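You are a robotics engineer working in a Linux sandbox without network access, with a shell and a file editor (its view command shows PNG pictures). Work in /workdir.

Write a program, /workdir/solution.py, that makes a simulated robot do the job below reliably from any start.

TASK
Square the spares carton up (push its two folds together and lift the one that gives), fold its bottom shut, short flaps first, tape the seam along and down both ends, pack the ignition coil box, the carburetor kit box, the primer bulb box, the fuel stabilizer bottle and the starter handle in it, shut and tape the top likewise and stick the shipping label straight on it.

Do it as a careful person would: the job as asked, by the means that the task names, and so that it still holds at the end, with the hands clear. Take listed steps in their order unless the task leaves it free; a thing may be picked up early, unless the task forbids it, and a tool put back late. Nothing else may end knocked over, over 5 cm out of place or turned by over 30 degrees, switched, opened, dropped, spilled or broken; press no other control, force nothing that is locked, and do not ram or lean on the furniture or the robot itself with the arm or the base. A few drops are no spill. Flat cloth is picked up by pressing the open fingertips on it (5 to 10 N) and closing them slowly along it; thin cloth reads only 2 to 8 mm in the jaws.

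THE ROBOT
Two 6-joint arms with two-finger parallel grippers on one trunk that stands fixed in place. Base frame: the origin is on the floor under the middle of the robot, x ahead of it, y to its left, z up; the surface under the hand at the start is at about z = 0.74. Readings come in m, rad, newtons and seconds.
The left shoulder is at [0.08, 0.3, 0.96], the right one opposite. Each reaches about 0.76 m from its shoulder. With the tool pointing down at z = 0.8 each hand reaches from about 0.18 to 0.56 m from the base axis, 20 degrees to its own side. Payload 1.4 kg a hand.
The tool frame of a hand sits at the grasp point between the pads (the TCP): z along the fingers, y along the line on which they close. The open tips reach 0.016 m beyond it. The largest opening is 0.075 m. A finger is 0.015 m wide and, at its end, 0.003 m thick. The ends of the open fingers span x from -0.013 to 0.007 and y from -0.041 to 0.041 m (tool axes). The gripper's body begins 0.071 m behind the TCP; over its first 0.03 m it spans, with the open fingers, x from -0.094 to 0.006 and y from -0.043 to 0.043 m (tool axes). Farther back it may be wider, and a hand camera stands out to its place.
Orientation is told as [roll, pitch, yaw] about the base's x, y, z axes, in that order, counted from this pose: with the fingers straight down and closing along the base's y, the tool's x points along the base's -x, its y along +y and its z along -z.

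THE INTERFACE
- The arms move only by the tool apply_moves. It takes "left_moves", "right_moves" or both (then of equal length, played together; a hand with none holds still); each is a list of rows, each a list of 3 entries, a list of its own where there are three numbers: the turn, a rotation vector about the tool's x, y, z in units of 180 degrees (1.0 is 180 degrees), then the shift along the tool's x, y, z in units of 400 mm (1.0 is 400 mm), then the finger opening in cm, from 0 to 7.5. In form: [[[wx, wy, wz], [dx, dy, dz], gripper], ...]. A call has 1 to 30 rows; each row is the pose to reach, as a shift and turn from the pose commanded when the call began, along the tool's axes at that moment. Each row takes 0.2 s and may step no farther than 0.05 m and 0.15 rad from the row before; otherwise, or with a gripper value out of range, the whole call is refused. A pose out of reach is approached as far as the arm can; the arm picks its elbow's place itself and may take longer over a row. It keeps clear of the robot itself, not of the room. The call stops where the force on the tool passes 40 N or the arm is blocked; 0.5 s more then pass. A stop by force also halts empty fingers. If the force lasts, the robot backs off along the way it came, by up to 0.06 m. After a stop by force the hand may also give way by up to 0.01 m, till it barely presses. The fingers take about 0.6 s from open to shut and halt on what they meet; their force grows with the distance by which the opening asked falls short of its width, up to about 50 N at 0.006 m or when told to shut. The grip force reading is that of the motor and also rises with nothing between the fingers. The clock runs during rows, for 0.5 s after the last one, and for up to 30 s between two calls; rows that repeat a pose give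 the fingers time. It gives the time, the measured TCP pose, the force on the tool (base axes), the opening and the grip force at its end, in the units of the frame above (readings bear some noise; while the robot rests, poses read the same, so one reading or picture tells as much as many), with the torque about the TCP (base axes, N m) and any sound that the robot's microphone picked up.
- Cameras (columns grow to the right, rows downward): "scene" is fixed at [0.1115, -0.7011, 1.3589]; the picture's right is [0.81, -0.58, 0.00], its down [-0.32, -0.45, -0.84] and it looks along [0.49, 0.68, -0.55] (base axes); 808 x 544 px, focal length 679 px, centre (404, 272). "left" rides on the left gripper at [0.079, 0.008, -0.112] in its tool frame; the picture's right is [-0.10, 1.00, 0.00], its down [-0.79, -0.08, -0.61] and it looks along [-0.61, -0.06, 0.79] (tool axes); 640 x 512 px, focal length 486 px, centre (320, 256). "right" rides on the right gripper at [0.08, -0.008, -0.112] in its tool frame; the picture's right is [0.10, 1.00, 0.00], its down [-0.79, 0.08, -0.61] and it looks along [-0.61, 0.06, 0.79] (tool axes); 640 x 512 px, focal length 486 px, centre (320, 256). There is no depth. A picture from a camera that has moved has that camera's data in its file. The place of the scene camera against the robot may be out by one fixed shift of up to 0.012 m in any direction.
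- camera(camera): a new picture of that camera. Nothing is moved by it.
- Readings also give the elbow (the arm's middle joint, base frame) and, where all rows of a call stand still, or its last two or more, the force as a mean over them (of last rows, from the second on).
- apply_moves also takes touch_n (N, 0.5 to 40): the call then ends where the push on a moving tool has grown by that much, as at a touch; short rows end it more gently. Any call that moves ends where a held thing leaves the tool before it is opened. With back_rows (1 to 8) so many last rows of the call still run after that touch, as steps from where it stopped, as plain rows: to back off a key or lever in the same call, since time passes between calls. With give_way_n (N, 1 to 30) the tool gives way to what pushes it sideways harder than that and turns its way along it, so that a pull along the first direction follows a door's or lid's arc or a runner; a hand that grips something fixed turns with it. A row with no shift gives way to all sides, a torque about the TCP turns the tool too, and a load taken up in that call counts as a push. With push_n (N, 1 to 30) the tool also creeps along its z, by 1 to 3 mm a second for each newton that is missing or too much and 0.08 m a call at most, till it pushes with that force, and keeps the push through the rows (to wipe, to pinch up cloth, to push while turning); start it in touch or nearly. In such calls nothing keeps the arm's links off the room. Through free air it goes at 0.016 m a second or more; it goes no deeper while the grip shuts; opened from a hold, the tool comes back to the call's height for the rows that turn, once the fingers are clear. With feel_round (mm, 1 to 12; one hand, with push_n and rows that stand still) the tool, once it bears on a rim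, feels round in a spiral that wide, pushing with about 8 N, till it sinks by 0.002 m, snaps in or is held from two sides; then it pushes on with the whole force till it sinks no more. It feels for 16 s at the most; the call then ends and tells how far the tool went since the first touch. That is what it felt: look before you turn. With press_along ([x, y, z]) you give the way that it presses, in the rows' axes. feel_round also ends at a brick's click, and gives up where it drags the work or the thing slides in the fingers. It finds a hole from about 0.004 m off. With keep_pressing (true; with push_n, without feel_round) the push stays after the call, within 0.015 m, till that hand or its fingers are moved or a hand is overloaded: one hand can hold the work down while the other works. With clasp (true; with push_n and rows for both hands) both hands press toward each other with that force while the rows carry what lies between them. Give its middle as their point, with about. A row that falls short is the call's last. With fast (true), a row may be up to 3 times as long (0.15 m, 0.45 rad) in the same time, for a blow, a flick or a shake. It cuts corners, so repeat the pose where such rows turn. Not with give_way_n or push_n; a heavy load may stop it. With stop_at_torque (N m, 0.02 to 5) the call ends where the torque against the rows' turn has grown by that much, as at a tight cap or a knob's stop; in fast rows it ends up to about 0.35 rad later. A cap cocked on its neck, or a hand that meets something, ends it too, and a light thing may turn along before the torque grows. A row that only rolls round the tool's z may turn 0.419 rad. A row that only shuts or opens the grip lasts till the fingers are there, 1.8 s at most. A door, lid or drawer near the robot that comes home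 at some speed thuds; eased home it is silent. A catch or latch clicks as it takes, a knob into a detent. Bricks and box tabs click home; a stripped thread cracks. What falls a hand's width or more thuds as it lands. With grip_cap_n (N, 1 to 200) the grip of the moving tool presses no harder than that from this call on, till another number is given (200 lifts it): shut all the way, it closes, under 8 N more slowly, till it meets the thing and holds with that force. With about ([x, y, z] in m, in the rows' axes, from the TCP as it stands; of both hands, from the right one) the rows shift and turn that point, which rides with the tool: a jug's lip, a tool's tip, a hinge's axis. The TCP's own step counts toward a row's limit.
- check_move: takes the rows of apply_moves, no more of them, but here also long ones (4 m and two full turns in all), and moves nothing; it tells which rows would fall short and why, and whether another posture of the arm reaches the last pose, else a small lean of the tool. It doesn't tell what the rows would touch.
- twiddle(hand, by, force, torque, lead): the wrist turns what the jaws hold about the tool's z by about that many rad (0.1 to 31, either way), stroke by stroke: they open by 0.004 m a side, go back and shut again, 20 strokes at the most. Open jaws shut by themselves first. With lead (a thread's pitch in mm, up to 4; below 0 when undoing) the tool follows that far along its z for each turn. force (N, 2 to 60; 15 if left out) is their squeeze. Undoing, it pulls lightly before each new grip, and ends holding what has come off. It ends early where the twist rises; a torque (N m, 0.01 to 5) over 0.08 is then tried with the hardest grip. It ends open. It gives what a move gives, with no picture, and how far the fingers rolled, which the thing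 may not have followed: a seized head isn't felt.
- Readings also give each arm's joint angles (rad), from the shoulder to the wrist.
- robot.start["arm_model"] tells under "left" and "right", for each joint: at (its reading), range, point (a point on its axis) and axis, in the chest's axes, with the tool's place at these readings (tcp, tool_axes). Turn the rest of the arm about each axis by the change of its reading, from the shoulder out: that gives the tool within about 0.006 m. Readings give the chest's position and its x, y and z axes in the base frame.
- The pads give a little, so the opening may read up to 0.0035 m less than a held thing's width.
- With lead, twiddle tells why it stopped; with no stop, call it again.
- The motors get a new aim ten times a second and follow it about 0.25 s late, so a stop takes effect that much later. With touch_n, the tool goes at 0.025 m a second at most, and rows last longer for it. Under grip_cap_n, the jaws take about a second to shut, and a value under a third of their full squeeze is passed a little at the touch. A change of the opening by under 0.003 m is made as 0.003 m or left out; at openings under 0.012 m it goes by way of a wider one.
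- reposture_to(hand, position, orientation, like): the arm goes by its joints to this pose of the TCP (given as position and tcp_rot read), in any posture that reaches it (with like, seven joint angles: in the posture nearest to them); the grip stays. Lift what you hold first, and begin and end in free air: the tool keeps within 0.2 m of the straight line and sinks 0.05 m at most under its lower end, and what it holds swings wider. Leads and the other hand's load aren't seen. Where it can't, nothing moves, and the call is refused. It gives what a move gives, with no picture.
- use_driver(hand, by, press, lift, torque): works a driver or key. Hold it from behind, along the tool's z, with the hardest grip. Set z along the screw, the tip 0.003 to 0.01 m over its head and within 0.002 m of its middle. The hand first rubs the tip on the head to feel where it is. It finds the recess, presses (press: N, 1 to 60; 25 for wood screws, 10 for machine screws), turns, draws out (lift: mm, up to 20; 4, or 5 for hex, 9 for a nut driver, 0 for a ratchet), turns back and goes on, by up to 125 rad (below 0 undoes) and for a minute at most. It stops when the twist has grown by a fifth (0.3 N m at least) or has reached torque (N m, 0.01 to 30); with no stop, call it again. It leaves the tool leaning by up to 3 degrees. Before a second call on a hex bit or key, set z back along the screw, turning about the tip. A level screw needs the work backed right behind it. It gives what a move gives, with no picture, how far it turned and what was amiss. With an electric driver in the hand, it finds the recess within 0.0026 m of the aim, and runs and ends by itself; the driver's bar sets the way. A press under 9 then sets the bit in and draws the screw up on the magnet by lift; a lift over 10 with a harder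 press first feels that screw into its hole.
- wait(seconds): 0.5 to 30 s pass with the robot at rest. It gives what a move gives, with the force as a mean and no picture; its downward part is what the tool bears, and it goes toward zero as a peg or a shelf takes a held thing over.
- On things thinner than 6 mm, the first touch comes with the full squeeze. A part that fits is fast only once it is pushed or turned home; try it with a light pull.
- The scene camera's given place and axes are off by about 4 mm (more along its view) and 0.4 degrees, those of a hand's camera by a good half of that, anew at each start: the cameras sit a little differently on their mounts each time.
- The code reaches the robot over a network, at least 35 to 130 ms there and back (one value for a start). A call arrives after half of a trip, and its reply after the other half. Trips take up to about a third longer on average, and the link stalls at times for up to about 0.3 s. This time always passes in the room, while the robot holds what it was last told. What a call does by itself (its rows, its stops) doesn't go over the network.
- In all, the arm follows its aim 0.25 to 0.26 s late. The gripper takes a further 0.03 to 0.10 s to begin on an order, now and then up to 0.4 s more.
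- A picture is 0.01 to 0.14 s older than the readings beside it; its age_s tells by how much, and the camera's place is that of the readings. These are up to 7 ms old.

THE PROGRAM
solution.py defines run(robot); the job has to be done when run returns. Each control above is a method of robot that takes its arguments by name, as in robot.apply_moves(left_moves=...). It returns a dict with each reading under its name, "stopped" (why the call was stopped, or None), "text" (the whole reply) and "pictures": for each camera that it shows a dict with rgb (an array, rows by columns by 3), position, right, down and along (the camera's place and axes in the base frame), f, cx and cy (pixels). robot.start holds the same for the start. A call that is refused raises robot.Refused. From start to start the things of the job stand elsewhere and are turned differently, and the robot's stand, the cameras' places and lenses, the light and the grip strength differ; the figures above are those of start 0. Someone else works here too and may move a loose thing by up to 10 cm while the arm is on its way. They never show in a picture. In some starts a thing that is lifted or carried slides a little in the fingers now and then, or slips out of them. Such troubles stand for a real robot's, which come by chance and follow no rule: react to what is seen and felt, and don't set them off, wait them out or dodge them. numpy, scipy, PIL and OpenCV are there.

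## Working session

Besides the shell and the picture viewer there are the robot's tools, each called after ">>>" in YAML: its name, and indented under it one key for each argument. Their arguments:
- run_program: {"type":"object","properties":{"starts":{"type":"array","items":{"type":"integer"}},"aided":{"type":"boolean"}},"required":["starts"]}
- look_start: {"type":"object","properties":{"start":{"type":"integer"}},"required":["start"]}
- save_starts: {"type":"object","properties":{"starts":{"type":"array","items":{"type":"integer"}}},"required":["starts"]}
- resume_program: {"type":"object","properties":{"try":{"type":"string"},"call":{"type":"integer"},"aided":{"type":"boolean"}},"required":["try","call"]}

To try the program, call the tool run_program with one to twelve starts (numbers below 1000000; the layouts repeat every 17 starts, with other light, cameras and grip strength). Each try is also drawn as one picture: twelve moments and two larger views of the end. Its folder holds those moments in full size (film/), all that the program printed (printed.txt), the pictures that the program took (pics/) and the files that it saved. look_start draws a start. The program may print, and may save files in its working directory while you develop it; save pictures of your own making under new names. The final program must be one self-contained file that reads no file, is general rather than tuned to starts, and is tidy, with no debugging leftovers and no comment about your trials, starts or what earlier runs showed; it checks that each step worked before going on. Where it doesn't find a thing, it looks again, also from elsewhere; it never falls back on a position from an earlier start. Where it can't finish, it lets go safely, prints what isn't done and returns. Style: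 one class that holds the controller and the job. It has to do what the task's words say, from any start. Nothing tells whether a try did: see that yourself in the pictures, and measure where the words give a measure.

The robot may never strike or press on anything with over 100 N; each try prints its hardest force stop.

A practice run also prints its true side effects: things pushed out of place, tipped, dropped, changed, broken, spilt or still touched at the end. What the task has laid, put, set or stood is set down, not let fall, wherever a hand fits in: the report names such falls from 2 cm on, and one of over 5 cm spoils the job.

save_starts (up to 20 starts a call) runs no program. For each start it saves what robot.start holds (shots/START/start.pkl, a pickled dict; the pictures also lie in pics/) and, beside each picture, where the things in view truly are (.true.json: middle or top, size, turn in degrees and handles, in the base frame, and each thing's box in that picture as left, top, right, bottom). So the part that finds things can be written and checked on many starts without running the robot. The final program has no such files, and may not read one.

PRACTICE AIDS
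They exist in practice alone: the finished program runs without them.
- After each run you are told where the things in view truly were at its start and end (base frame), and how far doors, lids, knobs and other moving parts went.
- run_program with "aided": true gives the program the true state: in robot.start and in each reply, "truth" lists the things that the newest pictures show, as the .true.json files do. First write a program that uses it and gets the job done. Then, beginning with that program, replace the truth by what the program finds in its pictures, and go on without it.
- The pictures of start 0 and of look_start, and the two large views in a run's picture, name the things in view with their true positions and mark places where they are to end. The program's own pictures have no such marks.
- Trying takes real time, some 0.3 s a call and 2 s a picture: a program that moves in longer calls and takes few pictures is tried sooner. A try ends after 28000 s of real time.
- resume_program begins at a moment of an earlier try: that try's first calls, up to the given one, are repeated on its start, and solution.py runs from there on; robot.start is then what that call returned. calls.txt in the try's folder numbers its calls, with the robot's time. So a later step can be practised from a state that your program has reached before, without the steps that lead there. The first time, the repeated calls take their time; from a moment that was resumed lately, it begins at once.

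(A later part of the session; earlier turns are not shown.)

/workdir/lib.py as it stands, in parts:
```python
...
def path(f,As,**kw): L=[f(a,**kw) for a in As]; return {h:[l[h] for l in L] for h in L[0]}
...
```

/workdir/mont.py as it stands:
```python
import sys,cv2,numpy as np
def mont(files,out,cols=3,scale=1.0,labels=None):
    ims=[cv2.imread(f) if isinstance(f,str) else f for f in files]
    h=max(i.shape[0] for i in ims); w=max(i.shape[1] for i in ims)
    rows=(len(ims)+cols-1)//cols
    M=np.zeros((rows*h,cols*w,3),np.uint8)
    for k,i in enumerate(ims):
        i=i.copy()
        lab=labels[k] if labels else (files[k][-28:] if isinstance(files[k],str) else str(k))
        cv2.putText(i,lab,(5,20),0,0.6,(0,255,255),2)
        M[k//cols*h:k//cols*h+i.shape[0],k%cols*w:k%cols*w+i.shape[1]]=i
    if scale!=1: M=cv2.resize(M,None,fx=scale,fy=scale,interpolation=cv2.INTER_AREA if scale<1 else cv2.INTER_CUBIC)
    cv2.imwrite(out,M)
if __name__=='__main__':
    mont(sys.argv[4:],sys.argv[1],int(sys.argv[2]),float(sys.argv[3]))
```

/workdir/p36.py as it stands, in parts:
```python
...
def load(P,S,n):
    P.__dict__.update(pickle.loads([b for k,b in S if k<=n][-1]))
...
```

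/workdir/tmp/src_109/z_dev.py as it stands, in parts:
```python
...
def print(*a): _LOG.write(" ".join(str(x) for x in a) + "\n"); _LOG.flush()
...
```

View /workdir/v/a.png

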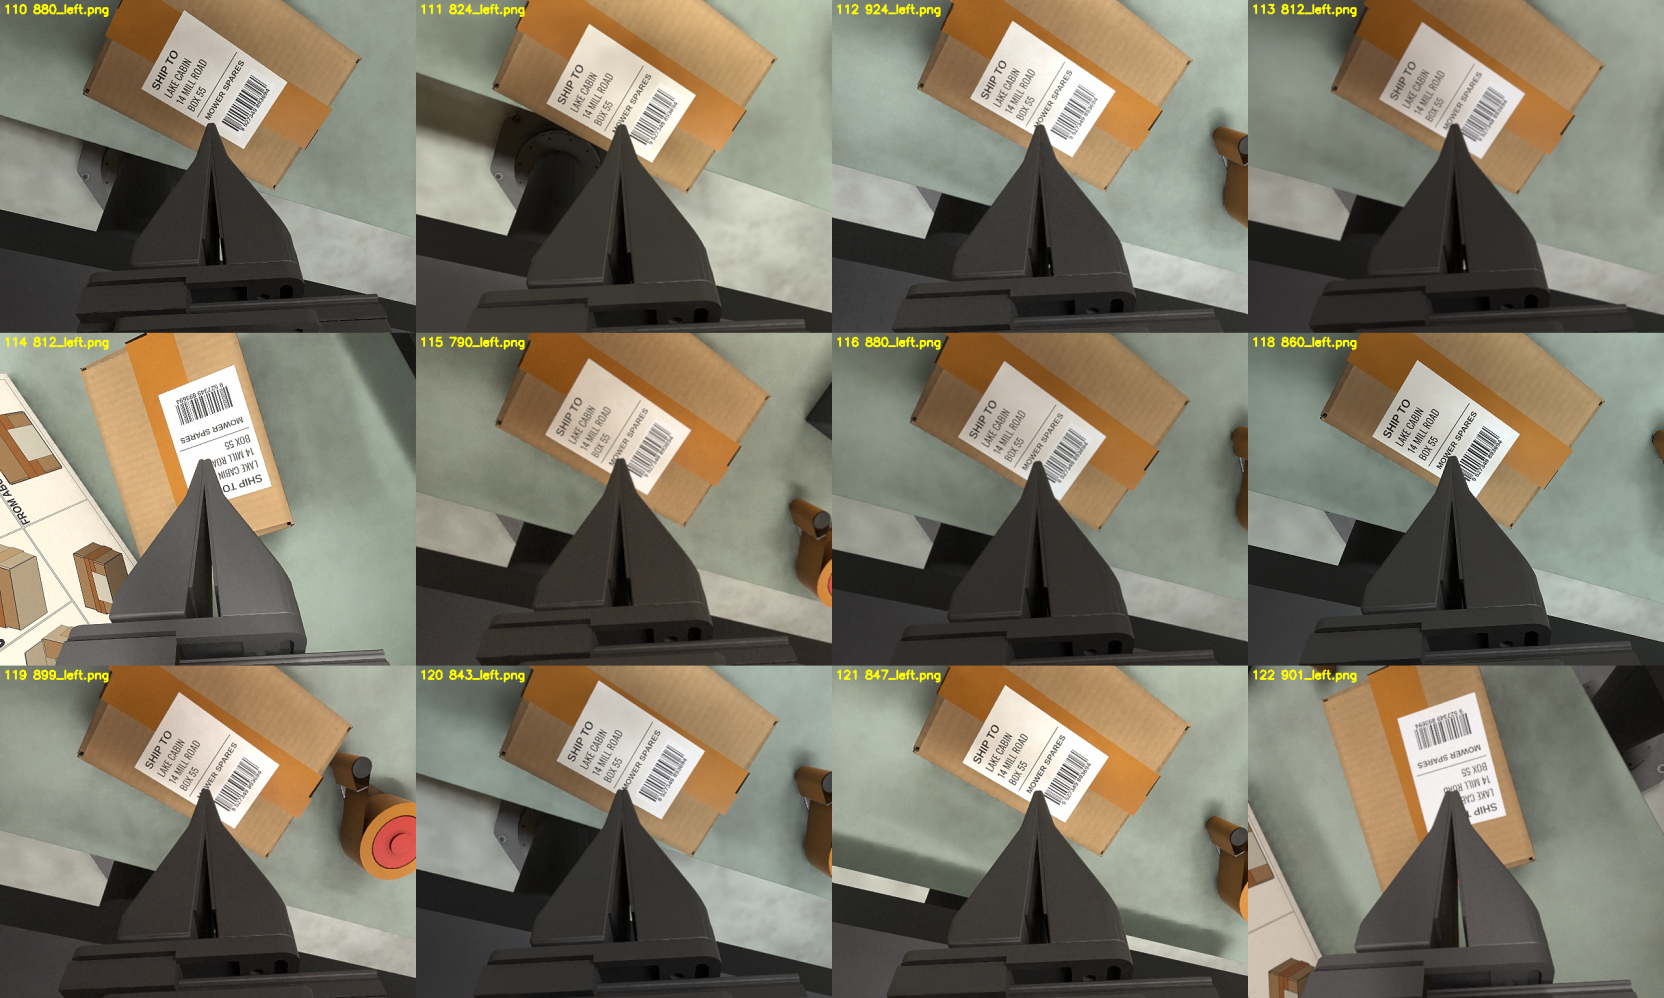

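```bash
cd /workdir; cat runs/109_start110/pics/880_left.json; cat > p72.py <<'EOF'
import sys,glob,cv2,numpy as np,re,os,json
from mont import mont
run=sys.argv[1]
ds=sorted(glob.glob(f'runs/{run}_start*'),key=lambda d:int(d.split('start')[1]))
for d in ds:
    fs=sorted(glob.glob(d+'/pics/*.json'),key=lambda f:int(os.path.basename(f).split('_')[0]))
    out=[]
    for f in fs:
        if 'scene' in f: continue
        j=json.load(open(f))
        if 'along' in j and j['along'][2]>-0.62: out.append(os.path.basename(f)[:-5]+'(%.2f)'%j['along'][2])
    print(d,len(fs),' '.join(out))
EOF
python3 p72.py 109
```

```text
{"position": [0.3838, 0.0753, 1.126], "right": [0.4008, -0.9042, 0.1478], "down": [-0.8666, -0.3217, 0.3816], "along": [-0.2975, -0.281, -0.9124], "f": 486.4, "cx": 320.0, "cy": 256.0, "age_s": 0.048}runs/109_start110 222 046_left(-0.32) 063_left(-0.29) 066_left(-0.42) 070_left(-0.32) 080_right(-0.45) 083_right(-0.40) 085_right(-0.58) 087_right(-0.42) 186_left(-0.18) 197_left(-0.17) 199_left(-0.18) 243_left(-0.54) 250_left(0.27) 251_right(0.29) 258_right(-0.53) 263_left(-0.38) 264_right(-0.35) 276_left(-0.58) 278_right(-0.49) 284_right(-0.59) 295_left(-0.59) 297_right(-0.48) 303_right(0.21) 310_right(-0.54) 315_left(-0.38) 330_left(-0.52) 345_left(-0.25) 396_left(-0.39) 404_left(-0.37) 409_left(-0.34) 410_right(0.30) 417_right(-0.53) 422_left(0.30) 423_right(0.28) 428_left(-0.61) 435_left(0.21) 436_right(0.28) 441_left(-0.55) 443_right(-0.55) 479_left(-0.47) 495_left(-0.54) 513_right(-0.42) 531_right(-0.48) 550_left(-0.34) 558_left(-0.35) 560_left(-0.41) 589_right(-0.42) 606_right(-0.49) 623_right(-0.42) 639_right(-0.49) 658_right(-0.41) 676_right(-0.48) 681_left(-0.38) 682_right(-0.36) 695_left(-0.53) 697_right(-0.48) 722_right(0.17) 729_right(-0.33) 734_left(-0.38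) 749_left(-0.56) 764_left(-0.26) 821_left(-0.53) 826_right(-0.25) 828_left(-0.24) 833_right(-0.15) 838_left(-0.55) 840_right(-0.50) 845_right(-0.23) 855_left(-0.49) 858_left(-0.49) 859_right(-0.23) 877_right(-0.48)
runs/109_start111 222 043_left(-0.57) 058_right(-0.31) 065_left(-0.57) 069_left(-0.45) 071_left(-0.41) 073_left(-0.36) 076_left(-0.49) 078_left(-0.44) 084_right(-0.31) 086_right(-0.45) 089_right(-0.44) 095_right(-0.36) 110_left(-0.53) 161_left(-0.55) 168_left(0.20) 169_right(0.09) 174_left(-0.58) 176_right(-0.52) 181_left(0.26) 182_right(0.33) 187_left(-0.62) 190_right(-0.32) 195_left(-0.39) 196_right(-0.36) 206_left(-0.58) 208_right(-0.52) 214_right(-0.61) 226_left(-0.56) 228_right(-0.52) 234_right(0.24) 241_right(-0.31) 247_left(-0.39) 263_left(-0.55) 282_left(-0.26) 336_left(-0.37) 343_left(-0.38) 349_right(0.23) 354_left(-0.62) 356_right(-0.30) 361_left(0.20) 362_right(0.27) 369_right(-0.56) 374_left(0.20) 375_right(0.18) 380_left(-0.61) 382_right(-0.52) 388_right(-0.57) 406_left(-0.55) 416_left(-0.55) 418_left(-0.62) 420_left(-0.62) 421_right(-0.43) 434_right(-0.48) 439_left(-0.51) 464_right(-0.42) 480_right(-0.48) 484_left(-0.21) 491_left(-0.21) 493_left(-0.26) 524_right(-0.43) 538_right(-0.48) 551_left(-0.34) 571_right(-0.43) 589_right(-0.49) 608_right(-0.43) 624_right(-0.48) 629_left(-0.39) 630_right(-0.37) 644_left(-0.55) 646_right(-0.49) 651_left(-0.59) 670_right(-0.25) 677_right(-0.49) 682_left(-0.10) 683_right(-0.44) 699_left(-0.54) 701_right(-0.54) 715_left(-0.27) 763_left(-0.54) 768_right(-0.20) 770_left(-0.24) 775_right(-0.34) 780_left(-0.61) 782_right(-0.52) 787_right(-0.36) 799_left(-0.52) 802_left(-0.52) 803_right(-0.29) 821_right(-0.48)
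runs/109_start112 245 044_left(-0.51) 065_left(-0.53) 068_left(-0.35) 070_left(-0.30) 073_left(-0.43) 075_left(-0.33) 085_right(-0.37) 229_left(-0.60) 256_left(-0.46) 263_left(-0.59) 264_right(-0.35) 269_left(-0.53) 271_right(-0.57) 276_left(0.30) 277_right(0.29) 282_left(-0.29) 284_right(-0.62) 289_left(-0.29) 290_right(-0.39) 301_left(-0.48) 303_right(-0.55) 308_left(-0.59) 319_left(-0.48) 322_right(-0.56) 327_left(-0.21) 328_right(0.29) 333_left(-0.55) 335_right(-0.31) 340_left(-0.33) 353_left(-0.48) 355_right(-0.55) 372_left(-0.49) 390_left(-0.16) 436_left(-0.44) 459_left(-0.53) 481_left(-0.46) 483_right(-0.54) 490_left(-0.41) 495_right(-0.18) 497_left(-0.14) 501_left(-0.21) 502_right(0.33) 507_left(-0.26) 509_right(-0.33) 514_left(0.30) 515_right(0.32) 520_left(-0.53) 522_right(-0.57) 527_left(0.22) 528_right(0.23) 533_left(-0.54) 535_right(-0.56) 540_left(-0.47) 559_left(-0.45) 569_left(-0.46) 571_left(-0.55) 573_left(-0.55) 574_right(-0.47) 588_right(-0.51) 605_right(-0.46) 617_right(-0.52) 621_left(-0.59) 631_left(-0.61) 633_left(-0.61) 634_right(-0.46) 651_right(-0.51) 670_right(-0.46) 688_right(-0.51) 692_left(-0.54) 698_left(-0.54) 700_left(-0.53) 702_left(-0.53) 703_right(-0.47) 719_right(-0.51) 724_left(-0.30) 725_right(-0.46) 739_left(-0.45) 741_right(-0.52) 746_left(-0.51) 764_left(-0.59) 765_right(-0.19) 774_left(-0.46) 776_right(-0.30) 781_left(-0.04) 782_right(-0.43) 797_left(-0.30) 813_left(-0.16) 864_left(-0.45) 871_left(-0.14) 876_left(-0.60) 877_right(-0.20) 882_left(-0.54) 884_right(-0.55) 889_right(-0.28) 899_left(-0.48) 902_left(-0.48) 903_right(-0.30) 921_right(-0.51)
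runs/109_start113 219 045_left(-0.51) 055_right(-0.52) 059_left(-0.52) 063_left(-0.47) 065_left(-0.30) 074_left(-0.35) 077_left(-0.40) 083_right(-0.52) 091_right(-0.32) 196_left(-0.54) 203_left(-0.50) 204_right(-0.61) 209_left(-0.56) 211_right(-0.56) 216_left(0.30) 217_right(0.29) 224_right(-0.29) 229_left(-0.37) 230_right(-0.34) 240_left(-0.55) 242_right(-0.52) 259_left(-0.55) 261_right(-0.51) 267_right(0.29) 274_right(-0.29) 279_left(-0.38) 292_left(-0.56) 294_right(-0.51) 310_left(-0.26) 361_left(-0.35) 368_left(-0.35) 373_left(-0.60) 374_right(0.24) 381_right(-0.27) 386_left(0.22) 387_right(0.29) 394_right(-0.55) 399_left(0.21) 400_right(0.29) 405_left(-0.54) 407_right(-0.51) 413_right(-0.57) 448_right(-0.39) 464_right(-0.46) 468_left(-0.61) 508_right(-0.39) 523_right(-0.46) 527_left(-0.61) 542_right(-0.39) 555_right(-0.46) 572_right(-0.39) 590_right(-0.46) 606_right(-0.40) 623_right(-0.46) 628_left(-0.26) 629_right(-0.43) 640_left(-0.57) 642_right(-0.48) 648_right(-0.35) 660_right(-0.51) 666_right(-0.10) 673_right(-0.47) 678_left(-0.09) 679_right(-0.42) 692_left(-0.53) 694_right(-0.52) 707_left(-0.26) 753_left(-0.53) 758_right(-0.19) 760_left(-0.23) 765_right(-0.12) 770_left(-0.55) 772_right(-0.50) 777_right(-0.28) 787_left(-0.51) 790_left(-0.51) 791_right(-0.26) 809_right(-0.46)
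runs/109_start114 228 044_left(-0.37) 058_right(-0.36) 070_left(-0.37) 074_left(-0.44) 078_left(-0.34) 083_left(-0.55) 090_right(-0.47) 094_right(-0.44) 096_right(-0.40) 101_right(-0.38) 210_left(-0.14) 211_right(-0.55) 216_left(-0.53) 223_left(0.31) 224_right(0.21) 236_left(0.16) 237_right(-0.32) 242_left(-0.55) 249_left(-0.33) 250_right(-0.50) 263_left(-0.51) 265_right(-0.53) 270_left(-0.54) 282_left(-0.52) 285_right(-0.59) 290_left(-0.61) 291_right(0.08) 298_right(-0.33) 303_left(-0.09) 304_right(-0.43) 318_left(-0.36) 320_right(-0.57) 333_left(-0.22) 382_left(-0.33) 389_left(-0.23) 395_right(0.21) 400_left(-0.61) 402_right(-0.41) 407_left(0.33) 408_right(0.10) 414_left(-0.56) 421_left(0.24) 422_right(-0.00) 427_left(-0.57) 434_left(-0.49) 435_right(-0.62) 440_left(-0.52) 447_left(-0.61) 448_right(-0.60) 479_right(-0.48) 492_right(-0.56) 508_right(-0.48) 524_right(-0.53) 540_right(-0.49) 554_right(-0.53) 572_right(-0.49) 588_right(-0.54) 607_right(-0.49) 623_right(-0.54) 628_left(-0.27) 629_right(-0.50) 640_left(-0.52) 642_right(-0.56) 665_left(-0.61) 666_right(-0.32) 671_left(-0.59) 673_right(-0.34) 678_left(-0.09) 679_right(-0.58) 693_left(-0.51) 695_right(-0.56) 708_left(-0.22) 752_left(-0.50) 759_left(-0.24) 764_left(-0.61) 765_right(-0.29) 770_left(-0.54) 772_right(-0.58) 777_right(-0.52) 787_left(-0.54) 790_left(-0.53) 791_right(-0.37) 809_right(-0.55)
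runs/109_start115 219 043_left(-0.52) 058_right(-0.51) 065_left(-0.46) 067_left(-0.56) 075_left(-0.47) 078_left(-0.46) 080_left(-0.36) 084_right(-0.41) 086_right(-0.33) 093_right(-0.54) 126_right(-0.35) 134_right(-0.36) 136_right(-0.36) 198_left(-0.54) 206_left(-0.16) 207_right(-0.55) 212_left(-0.56) 214_right(-0.55) 219_left(0.28) 220_right(0.31) 227_right(-0.54) 232_left(-0.37) 233_right(-0.36) 243_left(-0.56) 245_right(-0.52) 262_left(-0.56) 264_right(-0.52) 270_right(0.14) 277_right(-0.31) 282_left(-0.39) 295_left(-0.56) 297_right(-0.52) 310_left(-0.24) 359_left(-0.35) 361_right(-0.54) 364_right(-0.20) 366_left(-0.34) 370_left(-0.45) 371_right(0.15) 378_right(-0.55) 383_left(0.22) 384_right(0.34) 391_right(-0.54) 396_left(0.21) 397_right(0.23) 402_left(-0.59) 404_right(-0.55) 410_right(-0.44) 439_right(-0.44) 452_right(-0.49) 456_right(-0.58) 463_right(-0.59) 465_right(-0.48) 467_left(-0.47) 468_right(-0.48) 484_left(-0.53) 502_right(-0.45) 517_right(-0.50) 530_left(-0.55) 546_right(-0.44) 562_right(-0.49) 581_right(-0.44) 595_right(-0.50) 600_left(-0.25) 601_right(-0.21) 612_left(-0.56) 614_right(-0.49) 619_left(-0.58) 620_right(-0.62) 638_right(-0.25) 645_right(-0.49) 650_left(-0.40) 665_left(-0.56) 683_left(-0.26) 730_left(-0.52) 737_left(-0.22) 743_right(-0.33) 748_left(-0.59) 750_right(-0.52) 755_right(-0.54) 766_left(-0.52) 769_left(-0.52) 770_right(-0.25) 787_right(-0.49)
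runs/109_start116 234 045_left(-0.35) 048_left(-0.56) 058_right(-0.54) 071_left(-0.55) 074_left(-0.43) 076_left(-0.35) 082_right(-0.49) 086_right(-0.41) 088_right(-0.35) 091_right(-0.37) 093_right(-0.48) 180_left(-0.62) 207_left(-0.50) 214_left(0.34) 215_right(0.35) 220_left(-0.61) 222_right(-0.62) 227_left(-0.32) 228_right(-0.37) 239_left(-0.52) 241_right(-0.52) 258_left(-0.51) 260_right(-0.49) 265_left(-0.48) 266_right(0.26) 273_right(-0.36) 278_left(0.01) 292_left(-0.52) 294_right(-0.52) 307_left(-0.20) 351_left(-0.30) 358_left(-0.23) 364_right(0.20) 369_left(-0.61) 371_right(-0.34) 376_left(0.27) 377_right(0.26) 389_left(0.26) 390_right(0.26) 395_left(-0.55) 397_right(-0.58) 403_right(-0.55) 458_left(-0.62) 460_left(-0.62) 461_right(-0.44) 477_right(-0.49) 493_right(-0.44) 511_right(-0.50) 515_left(-0.54) 522_left(-0.54) 526_left(-0.36) 533_left(-0.36) 535_left(-0.36) 566_right(-0.44) 578_right(-0.49) 582_left(-0.27) 591_left(-0.35) 594_left(-0.33) 597_left(-0.49) 632_right(-0.43) 647_right(-0.50) 651_left(-0.56) 659_left(-0.59) 661_left(-0.54) 663_left(-0.54) 664_right(-0.43) 682_right(-0.50) 687_left(-0.32) 688_right(-0.47) 699_left(-0.49) 701_right(-0.51) 706_left(-0.54) 707_right(-0.61) 725_left(-0.60) 726_right(-0.13) 733_right(-0.53) 738_left(-0.34) 754_left(-0.52) 772_left(-0.21) 822_left(-0.48) 829_left(-0.18) 835_right(-0.15) 840_left(-0.55) 842_right(-0.53) 847_right(-0.26) 857_left(-0.50) 860_left(-0.50) 861_right(-0.28) 877_right(-0.49)
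runs/109_start118 244 057_right(-0.50) 101_left(-0.33) 103_left(-0.37) 105_left(-0.32) 124_right(-0.54) 142_left(-0.59) 151_left(-0.48) 159_right(-0.38) 207_right(-0.60) 212_left(-0.60) 214_right(-0.61) 219_left(0.28) 220_right(0.27) 232_left(-0.38) 233_right(-0.43) 244_left(-0.56) 246_right(-0.56) 262_left(-0.54) 265_right(-0.57) 271_right(0.27) 278_right(-0.36) 283_left(-0.40) 297_left(-0.56) 313_left(-0.25) 359_left(-0.35) 366_left(-0.34) 371_left(-0.45) 372_right(0.30) 379_right(-0.35) 384_left(0.22) 385_right(0.21) 397_left(0.22) 398_right(0.21) 403_left(-0.60) 405_right(-0.61) 410_left(-0.52) 411_right(-0.58) 425_left(-0.53) 442_right(-0.48) 457_right(-0.54) 461_left(-0.39) 471_left(-0.40) 473_left(-0.40) 502_right(-0.48) 518_right(-0.54) 535_right(-0.55) 538_left(-0.53) 542_left(-0.39) 550_left(-0.40) 552_left(-0.41) 582_right(-0.47) 599_right(-0.53) 618_right(-0.48) 634_right(-0.53) 650_right(-0.48) 665_right(-0.53) 670_left(-0.39) 671_right(-0.43) 684_left(-0.54) 686_right(-0.55) 710_right(-0.09) 715_left(-0.59) 717_right(-0.35) 722_left(-0.40) 737_left(-0.56) 755_left(-0.26) 803_left(-0.53) 808_right(-0.23) 810_left(-0.22) 815_right(-0.18) 820_left(-0.60) 822_right(-0.57) 827_right(-0.32) 837_left(-0.53) 840_left(-0.53) 841_right(-0.32) 857_right(-0.53)
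runs/109_start119 237 043_left(-0.58) 052_right(-0.36) 063_left(-0.33) 065_left(-0.60) 070_left(-0.46) 075_left(-0.53) 081_right(-0.42) 083_right(-0.33) 085_right(-0.35) 158_left(-0.62) 224_left(-0.35) 225_right(0.06) 230_left(-0.57) 232_right(-0.54) 237_left(0.32) 238_right(0.28) 245_right(-0.54) 250_left(-0.32) 251_right(-0.40) 263_left(-0.52) 265_right(-0.55) 281_left(-0.49) 284_right(-0.53) 290_right(0.29) 297_right(-0.34) 302_left(-0.40) 316_left(-0.31) 334_left(-0.20) 386_left(-0.34) 394_left(-0.30) 399_left(-0.30) 400_right(0.28) 405_left(-0.61) 407_right(-0.54) 412_left(0.27) 413_right(0.31) 418_left(-0.56) 420_right(-0.58) 425_left(0.27) 426_right(0.20) 433_right(-0.58) 438_left(-0.60) 439_right(-0.57) 493_left(-0.62) 495_left(-0.62) 496_right(-0.46) 512_right(-0.53) 527_right(-0.46) 544_right(-0.52) 548_left(-0.55) 558_left(-0.58) 560_left(-0.58) 591_right(-0.46) 609_right(-0.53) 625_left(-0.62) 627_left(-0.62) 628_right(-0.46) 644_right(-0.52) 658_left(-0.61) 660_left(-0.61) 661_right(-0.46) 678_right(-0.53) 683_left(-0.33) 684_right(-0.47) 697_left(-0.48) 699_right(-0.54) 704_left(-0.54) 722_left(-0.49) 723_right(-0.28) 728_left(-0.56) 730_right(-0.55) 735_left(0.13) 736_right(-0.61) 741_left(-0.39) 743_right(-0.57) 748_left(-0.41) 762_left(-0.49) 776_left(-0.20) 828_left(-0.49) 835_left(-0.24) 839_left(0.10) 840_right(-0.62) 845_left(-0.31) 853_left(-0.56) 854_right(-0.35) 859_left(-0.50) 861_right(-0.57) 866_right(-0.29) 874_left(-0.50) 877_left(-0.50) 878_right(-0.28) 896_right(-0.52)
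runs/109_start120 222 043_left(-0.39) 053_right(-0.35) 060_left(-0.51) 065_left(-0.50) 069_left(-0.43) 071_left(-0.35) 073_left(-0.44) 080_right(-0.38) 082_right(-0.42) 084_right(-0.46) 087_right(-0.49) 089_right(-0.39) 092_right(-0.52) 140_right(-0.53) 147_left(-0.61) 158_left(-0.60) 160_left(-0.59) 225_left(-0.53) 227_right(-0.57) 232_left(0.29) 233_right(0.26) 238_left(-0.58) 246_left(-0.36) 247_right(-0.53) 260_left(-0.53) 262_right(-0.58) 280_left(-0.53) 282_right(-0.57) 288_right(0.19) 295_right(-0.38) 300_left(-0.38) 314_left(-0.55) 330_left(-0.23) 378_left(-0.34) 385_left(-0.31) 391_right(0.24) 398_right(-0.39) 403_left(0.23) 404_right(0.19) 416_left(0.23) 417_right(0.19) 422_left(-0.58) 431_left(-0.62) 462_right(-0.50) 476_right(-0.55) 480_left(-0.57) 487_left(-0.56) 507_right(-0.49) 522_right(-0.55) 533_left(-0.59) 550_right(-0.49) 568_right(-0.54) 584_right(-0.49) 600_right(-0.55) 604_left(-0.61) 613_left(-0.61) 615_left(-0.58) 617_left(-0.58) 618_right(-0.49) 636_right(-0.55) 641_left(-0.37) 642_right(-0.54) 656_left(-0.52) 658_right(-0.56) 663_left(-0.56) 682_right(-0.11) 687_left(-0.56) 689_right(-0.39) 694_left(-0.39) 711_left(-0.55) 726_left(-0.24) 783_left(-0.52) 790_left(-0.19) 796_right(-0.22) 801_left(-0.59) 803_right(-0.57) 808_right(-0.37) 818_left(-0.54) 821_left(-0.54) 822_right(-0.38) 840_right(-0.55)
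runs/109_start121 219 044_left(-0.51) 068_left(-0.58) 072_left(-0.36) 077_left(-0.33) 082_left(-0.51) 087_right(-0.50) 091_right(-0.57) 094_right(-0.57) 097_right(-0.32) 173_left(-0.62) 200_left(-0.50) 207_left(0.28) 208_right(0.30) 220_left(-0.33) 221_right(-0.49) 233_left(-0.53) 235_right(-0.52) 252_left(-0.51) 254_right(-0.58) 259_left(-0.33) 260_right(0.18) 265_left(-0.59) 267_right(-0.36) 272_left(-0.34) 285_left(-0.30) 287_right(-0.58) 299_left(-0.20) 351_left(-0.30) 358_left(-0.23) 363_left(-0.47) 364_right(0.11) 369_left(-0.29) 376_left(0.27) 377_right(0.30) 389_left(0.24) 390_right(0.22) 397_right(-0.57) 402_left(-0.51) 415_left(-0.49) 436_left(-0.16) 443_left(-0.15) 445_left(-0.15) 460_left(-0.33) 471_left(-0.33) 473_left(-0.42) 475_left(-0.42) 476_right(-0.47) 491_right(-0.53) 511_right(-0.46) 524_right(-0.55) 553_left(-0.58) 560_left(-0.58) 566_right(-0.46) 581_right(-0.55) 600_right(-0.47) 613_right(-0.55) 617_left(-0.57) 624_left(-0.58) 626_left(-0.53) 628_left(-0.53) 629_right(-0.47) 645_right(-0.55) 650_left(-0.33) 651_right(-0.49) 662_left(-0.49) 664_right(-0.54) 669_left(-0.54) 687_left(-0.62) 688_right(-0.21) 697_left(-0.62) 699_right(-0.35) 704_left(-0.06) 718_left(-0.51) 736_left(-0.19) 786_left(-0.47) 793_left(-0.18) 799_right(-0.17) 804_left(-0.51) 806_right(-0.57) 811_right(-0.60) 823_left(-0.48) 826_left(-0.47) 827_right(-0.35) 844_right(-0.53)
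runs/109_start122 234 046_left(-0.52) 063_left(-0.47) 068_left(-0.59) 073_left(-0.34) 075_left(-0.52) 078_left(-0.46) 082_right(-0.48) 084_right(-0.54) 088_right(-0.45) 090_right(-0.61) 092_right(-0.37) 095_right(-0.36) 210_left(-0.34) 216_left(-0.56) 218_right(-0.55) 223_left(0.29) 224_right(0.28) 229_left(-0.60) 231_right(-0.55) 236_left(-0.37) 237_right(-0.35) 249_left(-0.56) 251_right(-0.50) 257_right(-0.62) 268_left(-0.53) 270_right(-0.50) 275_left(-0.29) 276_right(0.17) 281_left(-0.59) 283_right(-0.51) 288_left(-0.04) 302_left(-0.56) 304_right(-0.50) 319_left(-0.23) 374_left(-0.34) 381_left(-0.34) 386_left(-0.37) 387_right(0.13) 392_left(-0.60) 394_right(-0.54) 399_left(0.23) 400_right(0.28) 412_left(0.23) 413_right(0.28) 418_left(-0.60) 420_right(-0.55) 426_right(-0.56) 481_right(-0.42) 499_right(-0.47) 503_left(-0.59) 513_left(-0.61) 515_left(-0.61) 545_right(-0.41) 560_right(-0.47) 564_left(-0.59) 574_left(-0.61) 576_left(-0.61) 605_right(-0.41) 619_right(-0.47) 640_right(-0.41) 657_right(-0.47) 677_right(-0.41) 691_right(-0.47) 696_left(-0.38) 697_right(-0.35) 709_left(-0.53) 711_right(-0.48) 716_left(-0.56) 717_right(-0.60) 735_right(-0.23) 742_right(-0.49) 747_left(-0.38) 760_left(-0.56) 775_left(-0.24) 822_left(-0.52) 829_left(-0.22) 835_right(-0.25) 842_right(-0.48) 846_right(-0.33) 854_right(-0.24) 859_left(-0.56) 861_right(-0.50) 866_right(-0.25) 881_right(-0.26) 896_left(-0.53) 898_right(-0.47)
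```

```bash
cd /workdir; cat > p72.py <<'EOF'
import sys,glob,cv2,numpy as np,re,os,json
from mont import mont
run=sys.argv[1]; a,b=int(sys.argv[2]),int(sys.argv[3])
ds=sorted(glob.glob(f'runs/{run}_start*'),key=lambda d:int(d.split('start')[1]))[a:b]
ims=[];lab=[]
for d in ds:
    fs=sorted(glob.glob(d+'/pics/*.json'),key=lambda f:int(os.path.basename(f).split('_')[0]))
    n=[int(os.path.basename(f).split('_')[0]) for f in fs]
    found=[]
    for i in range(len(fs)-2):
        if n[i]>290 and 'scene' in fs[i] and 'right' in fs[i+1] and 'left' in fs[i+2] and n[i+2]-n[i]<=9 and n[i+1]-n[i]>=2 and n[i+2]-n[i+1]>=2:
            if json.load(open(fs[i+2]))['along'][2]>-0.5: found.append(i)
    print(d,[n[i] for i in found])
    if len(found)>2:
        lo=[i for i in found if n[i]<n[-1]*0.62]; hi=[i for i in found if n[i]>=n[-1]*0.62]
        found=lo[-1:]+hi[-1:]
    found=(found+found)[:2]
    for i in found:
        for k in (1,2):
            ims.append(cv2.imread(fs[i+k][:-4]+'png')[:400]); lab.append(d.split('start')[1]+' '+os.path.basename(fs[i+k])[:-5])
mont(ims,'v/a.png',4,0.6,lab)
EOF
python3 p72.py 109 0 6
```

```text
runs/109_start110 [400, 824]
runs/109_start111 [339, 766]
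runs/109_start112 [493, 867]
runs/109_start113 [364, 756]
runs/109_start114 [385, 755]
runs/109_start115 [362, 733]
```

View /workdir/v/a.png

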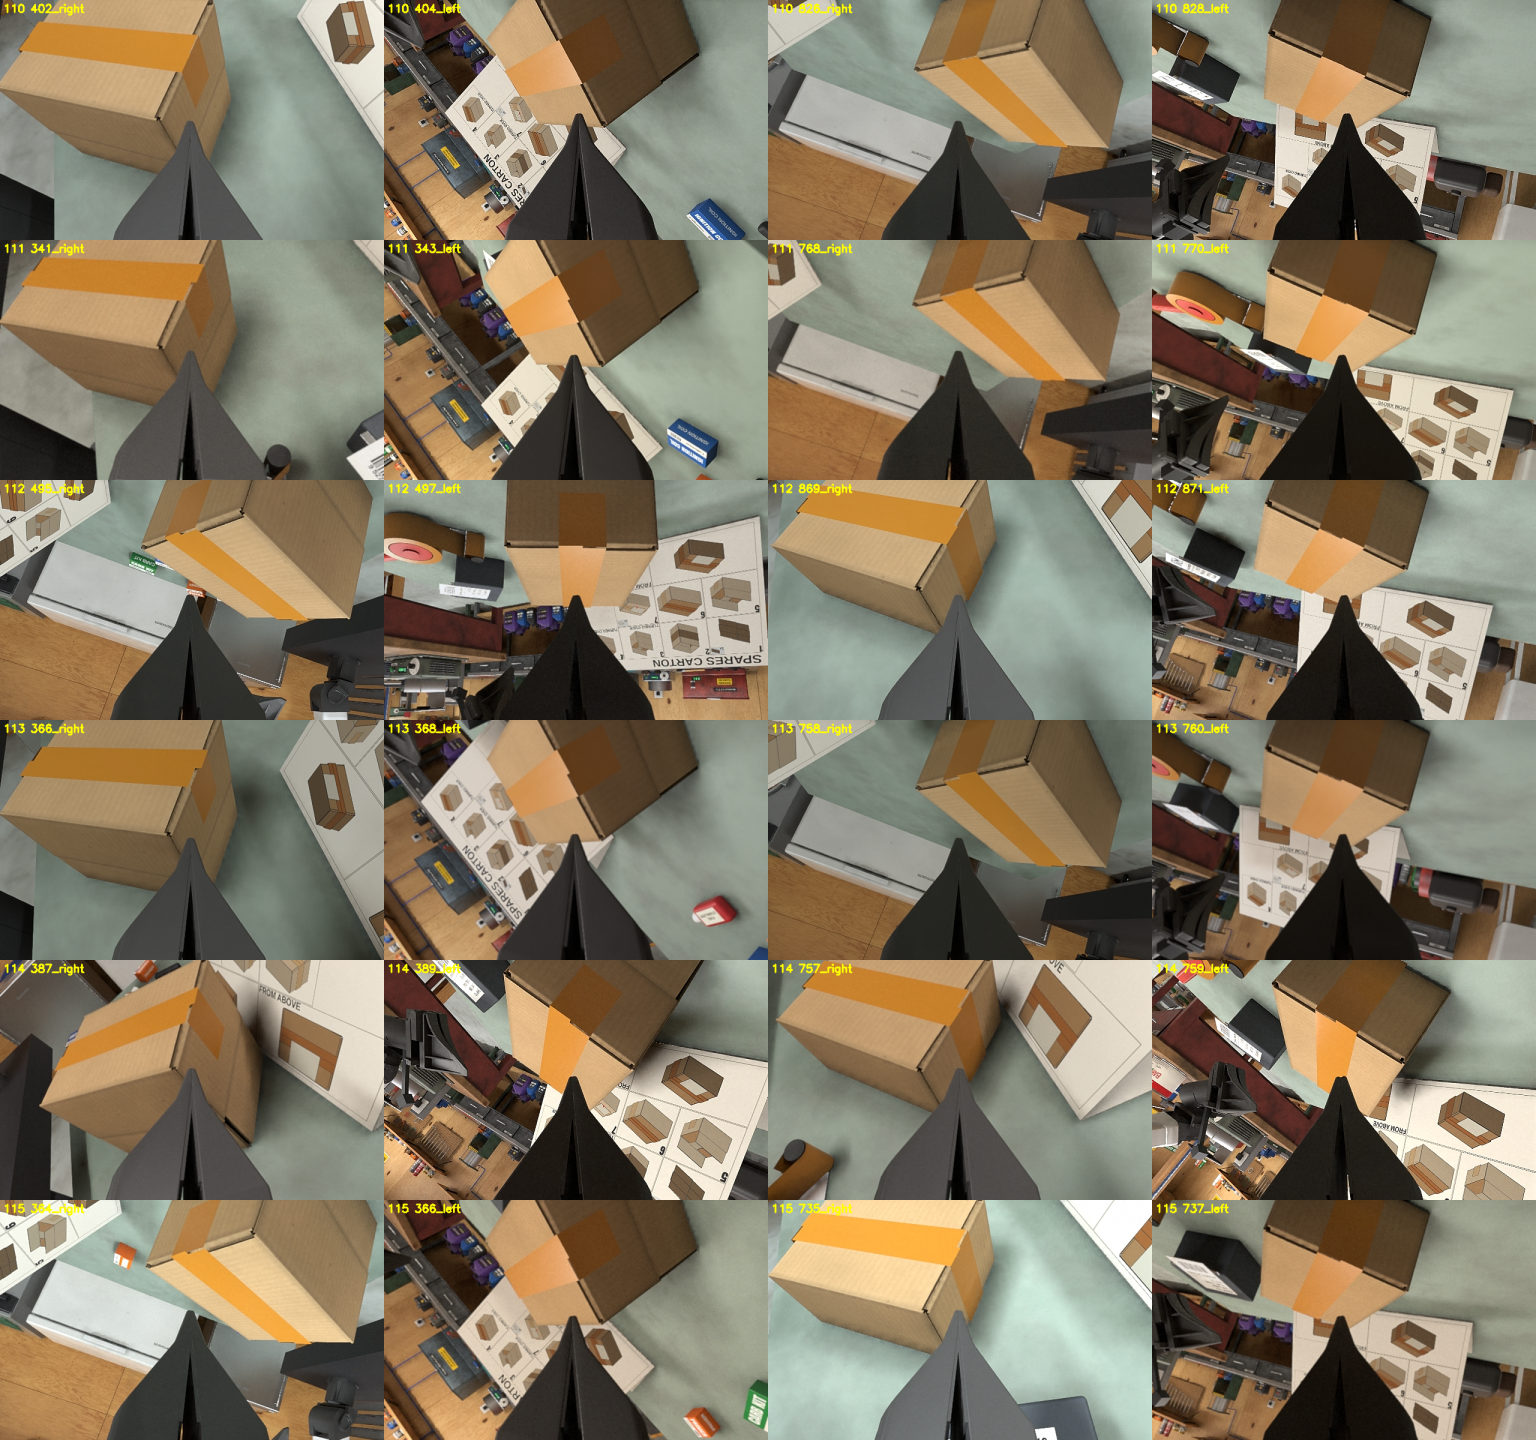

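```bash
cd /workdir; python3 p72.py 109 6 12
```

```text
runs/109_start116 [354, 825]
runs/109_start118 [362, 806]
runs/109_start119 [390, 831]
runs/109_start120 [381, 786]
runs/109_start121 [354, 789]
runs/109_start122 [377, 825]
```

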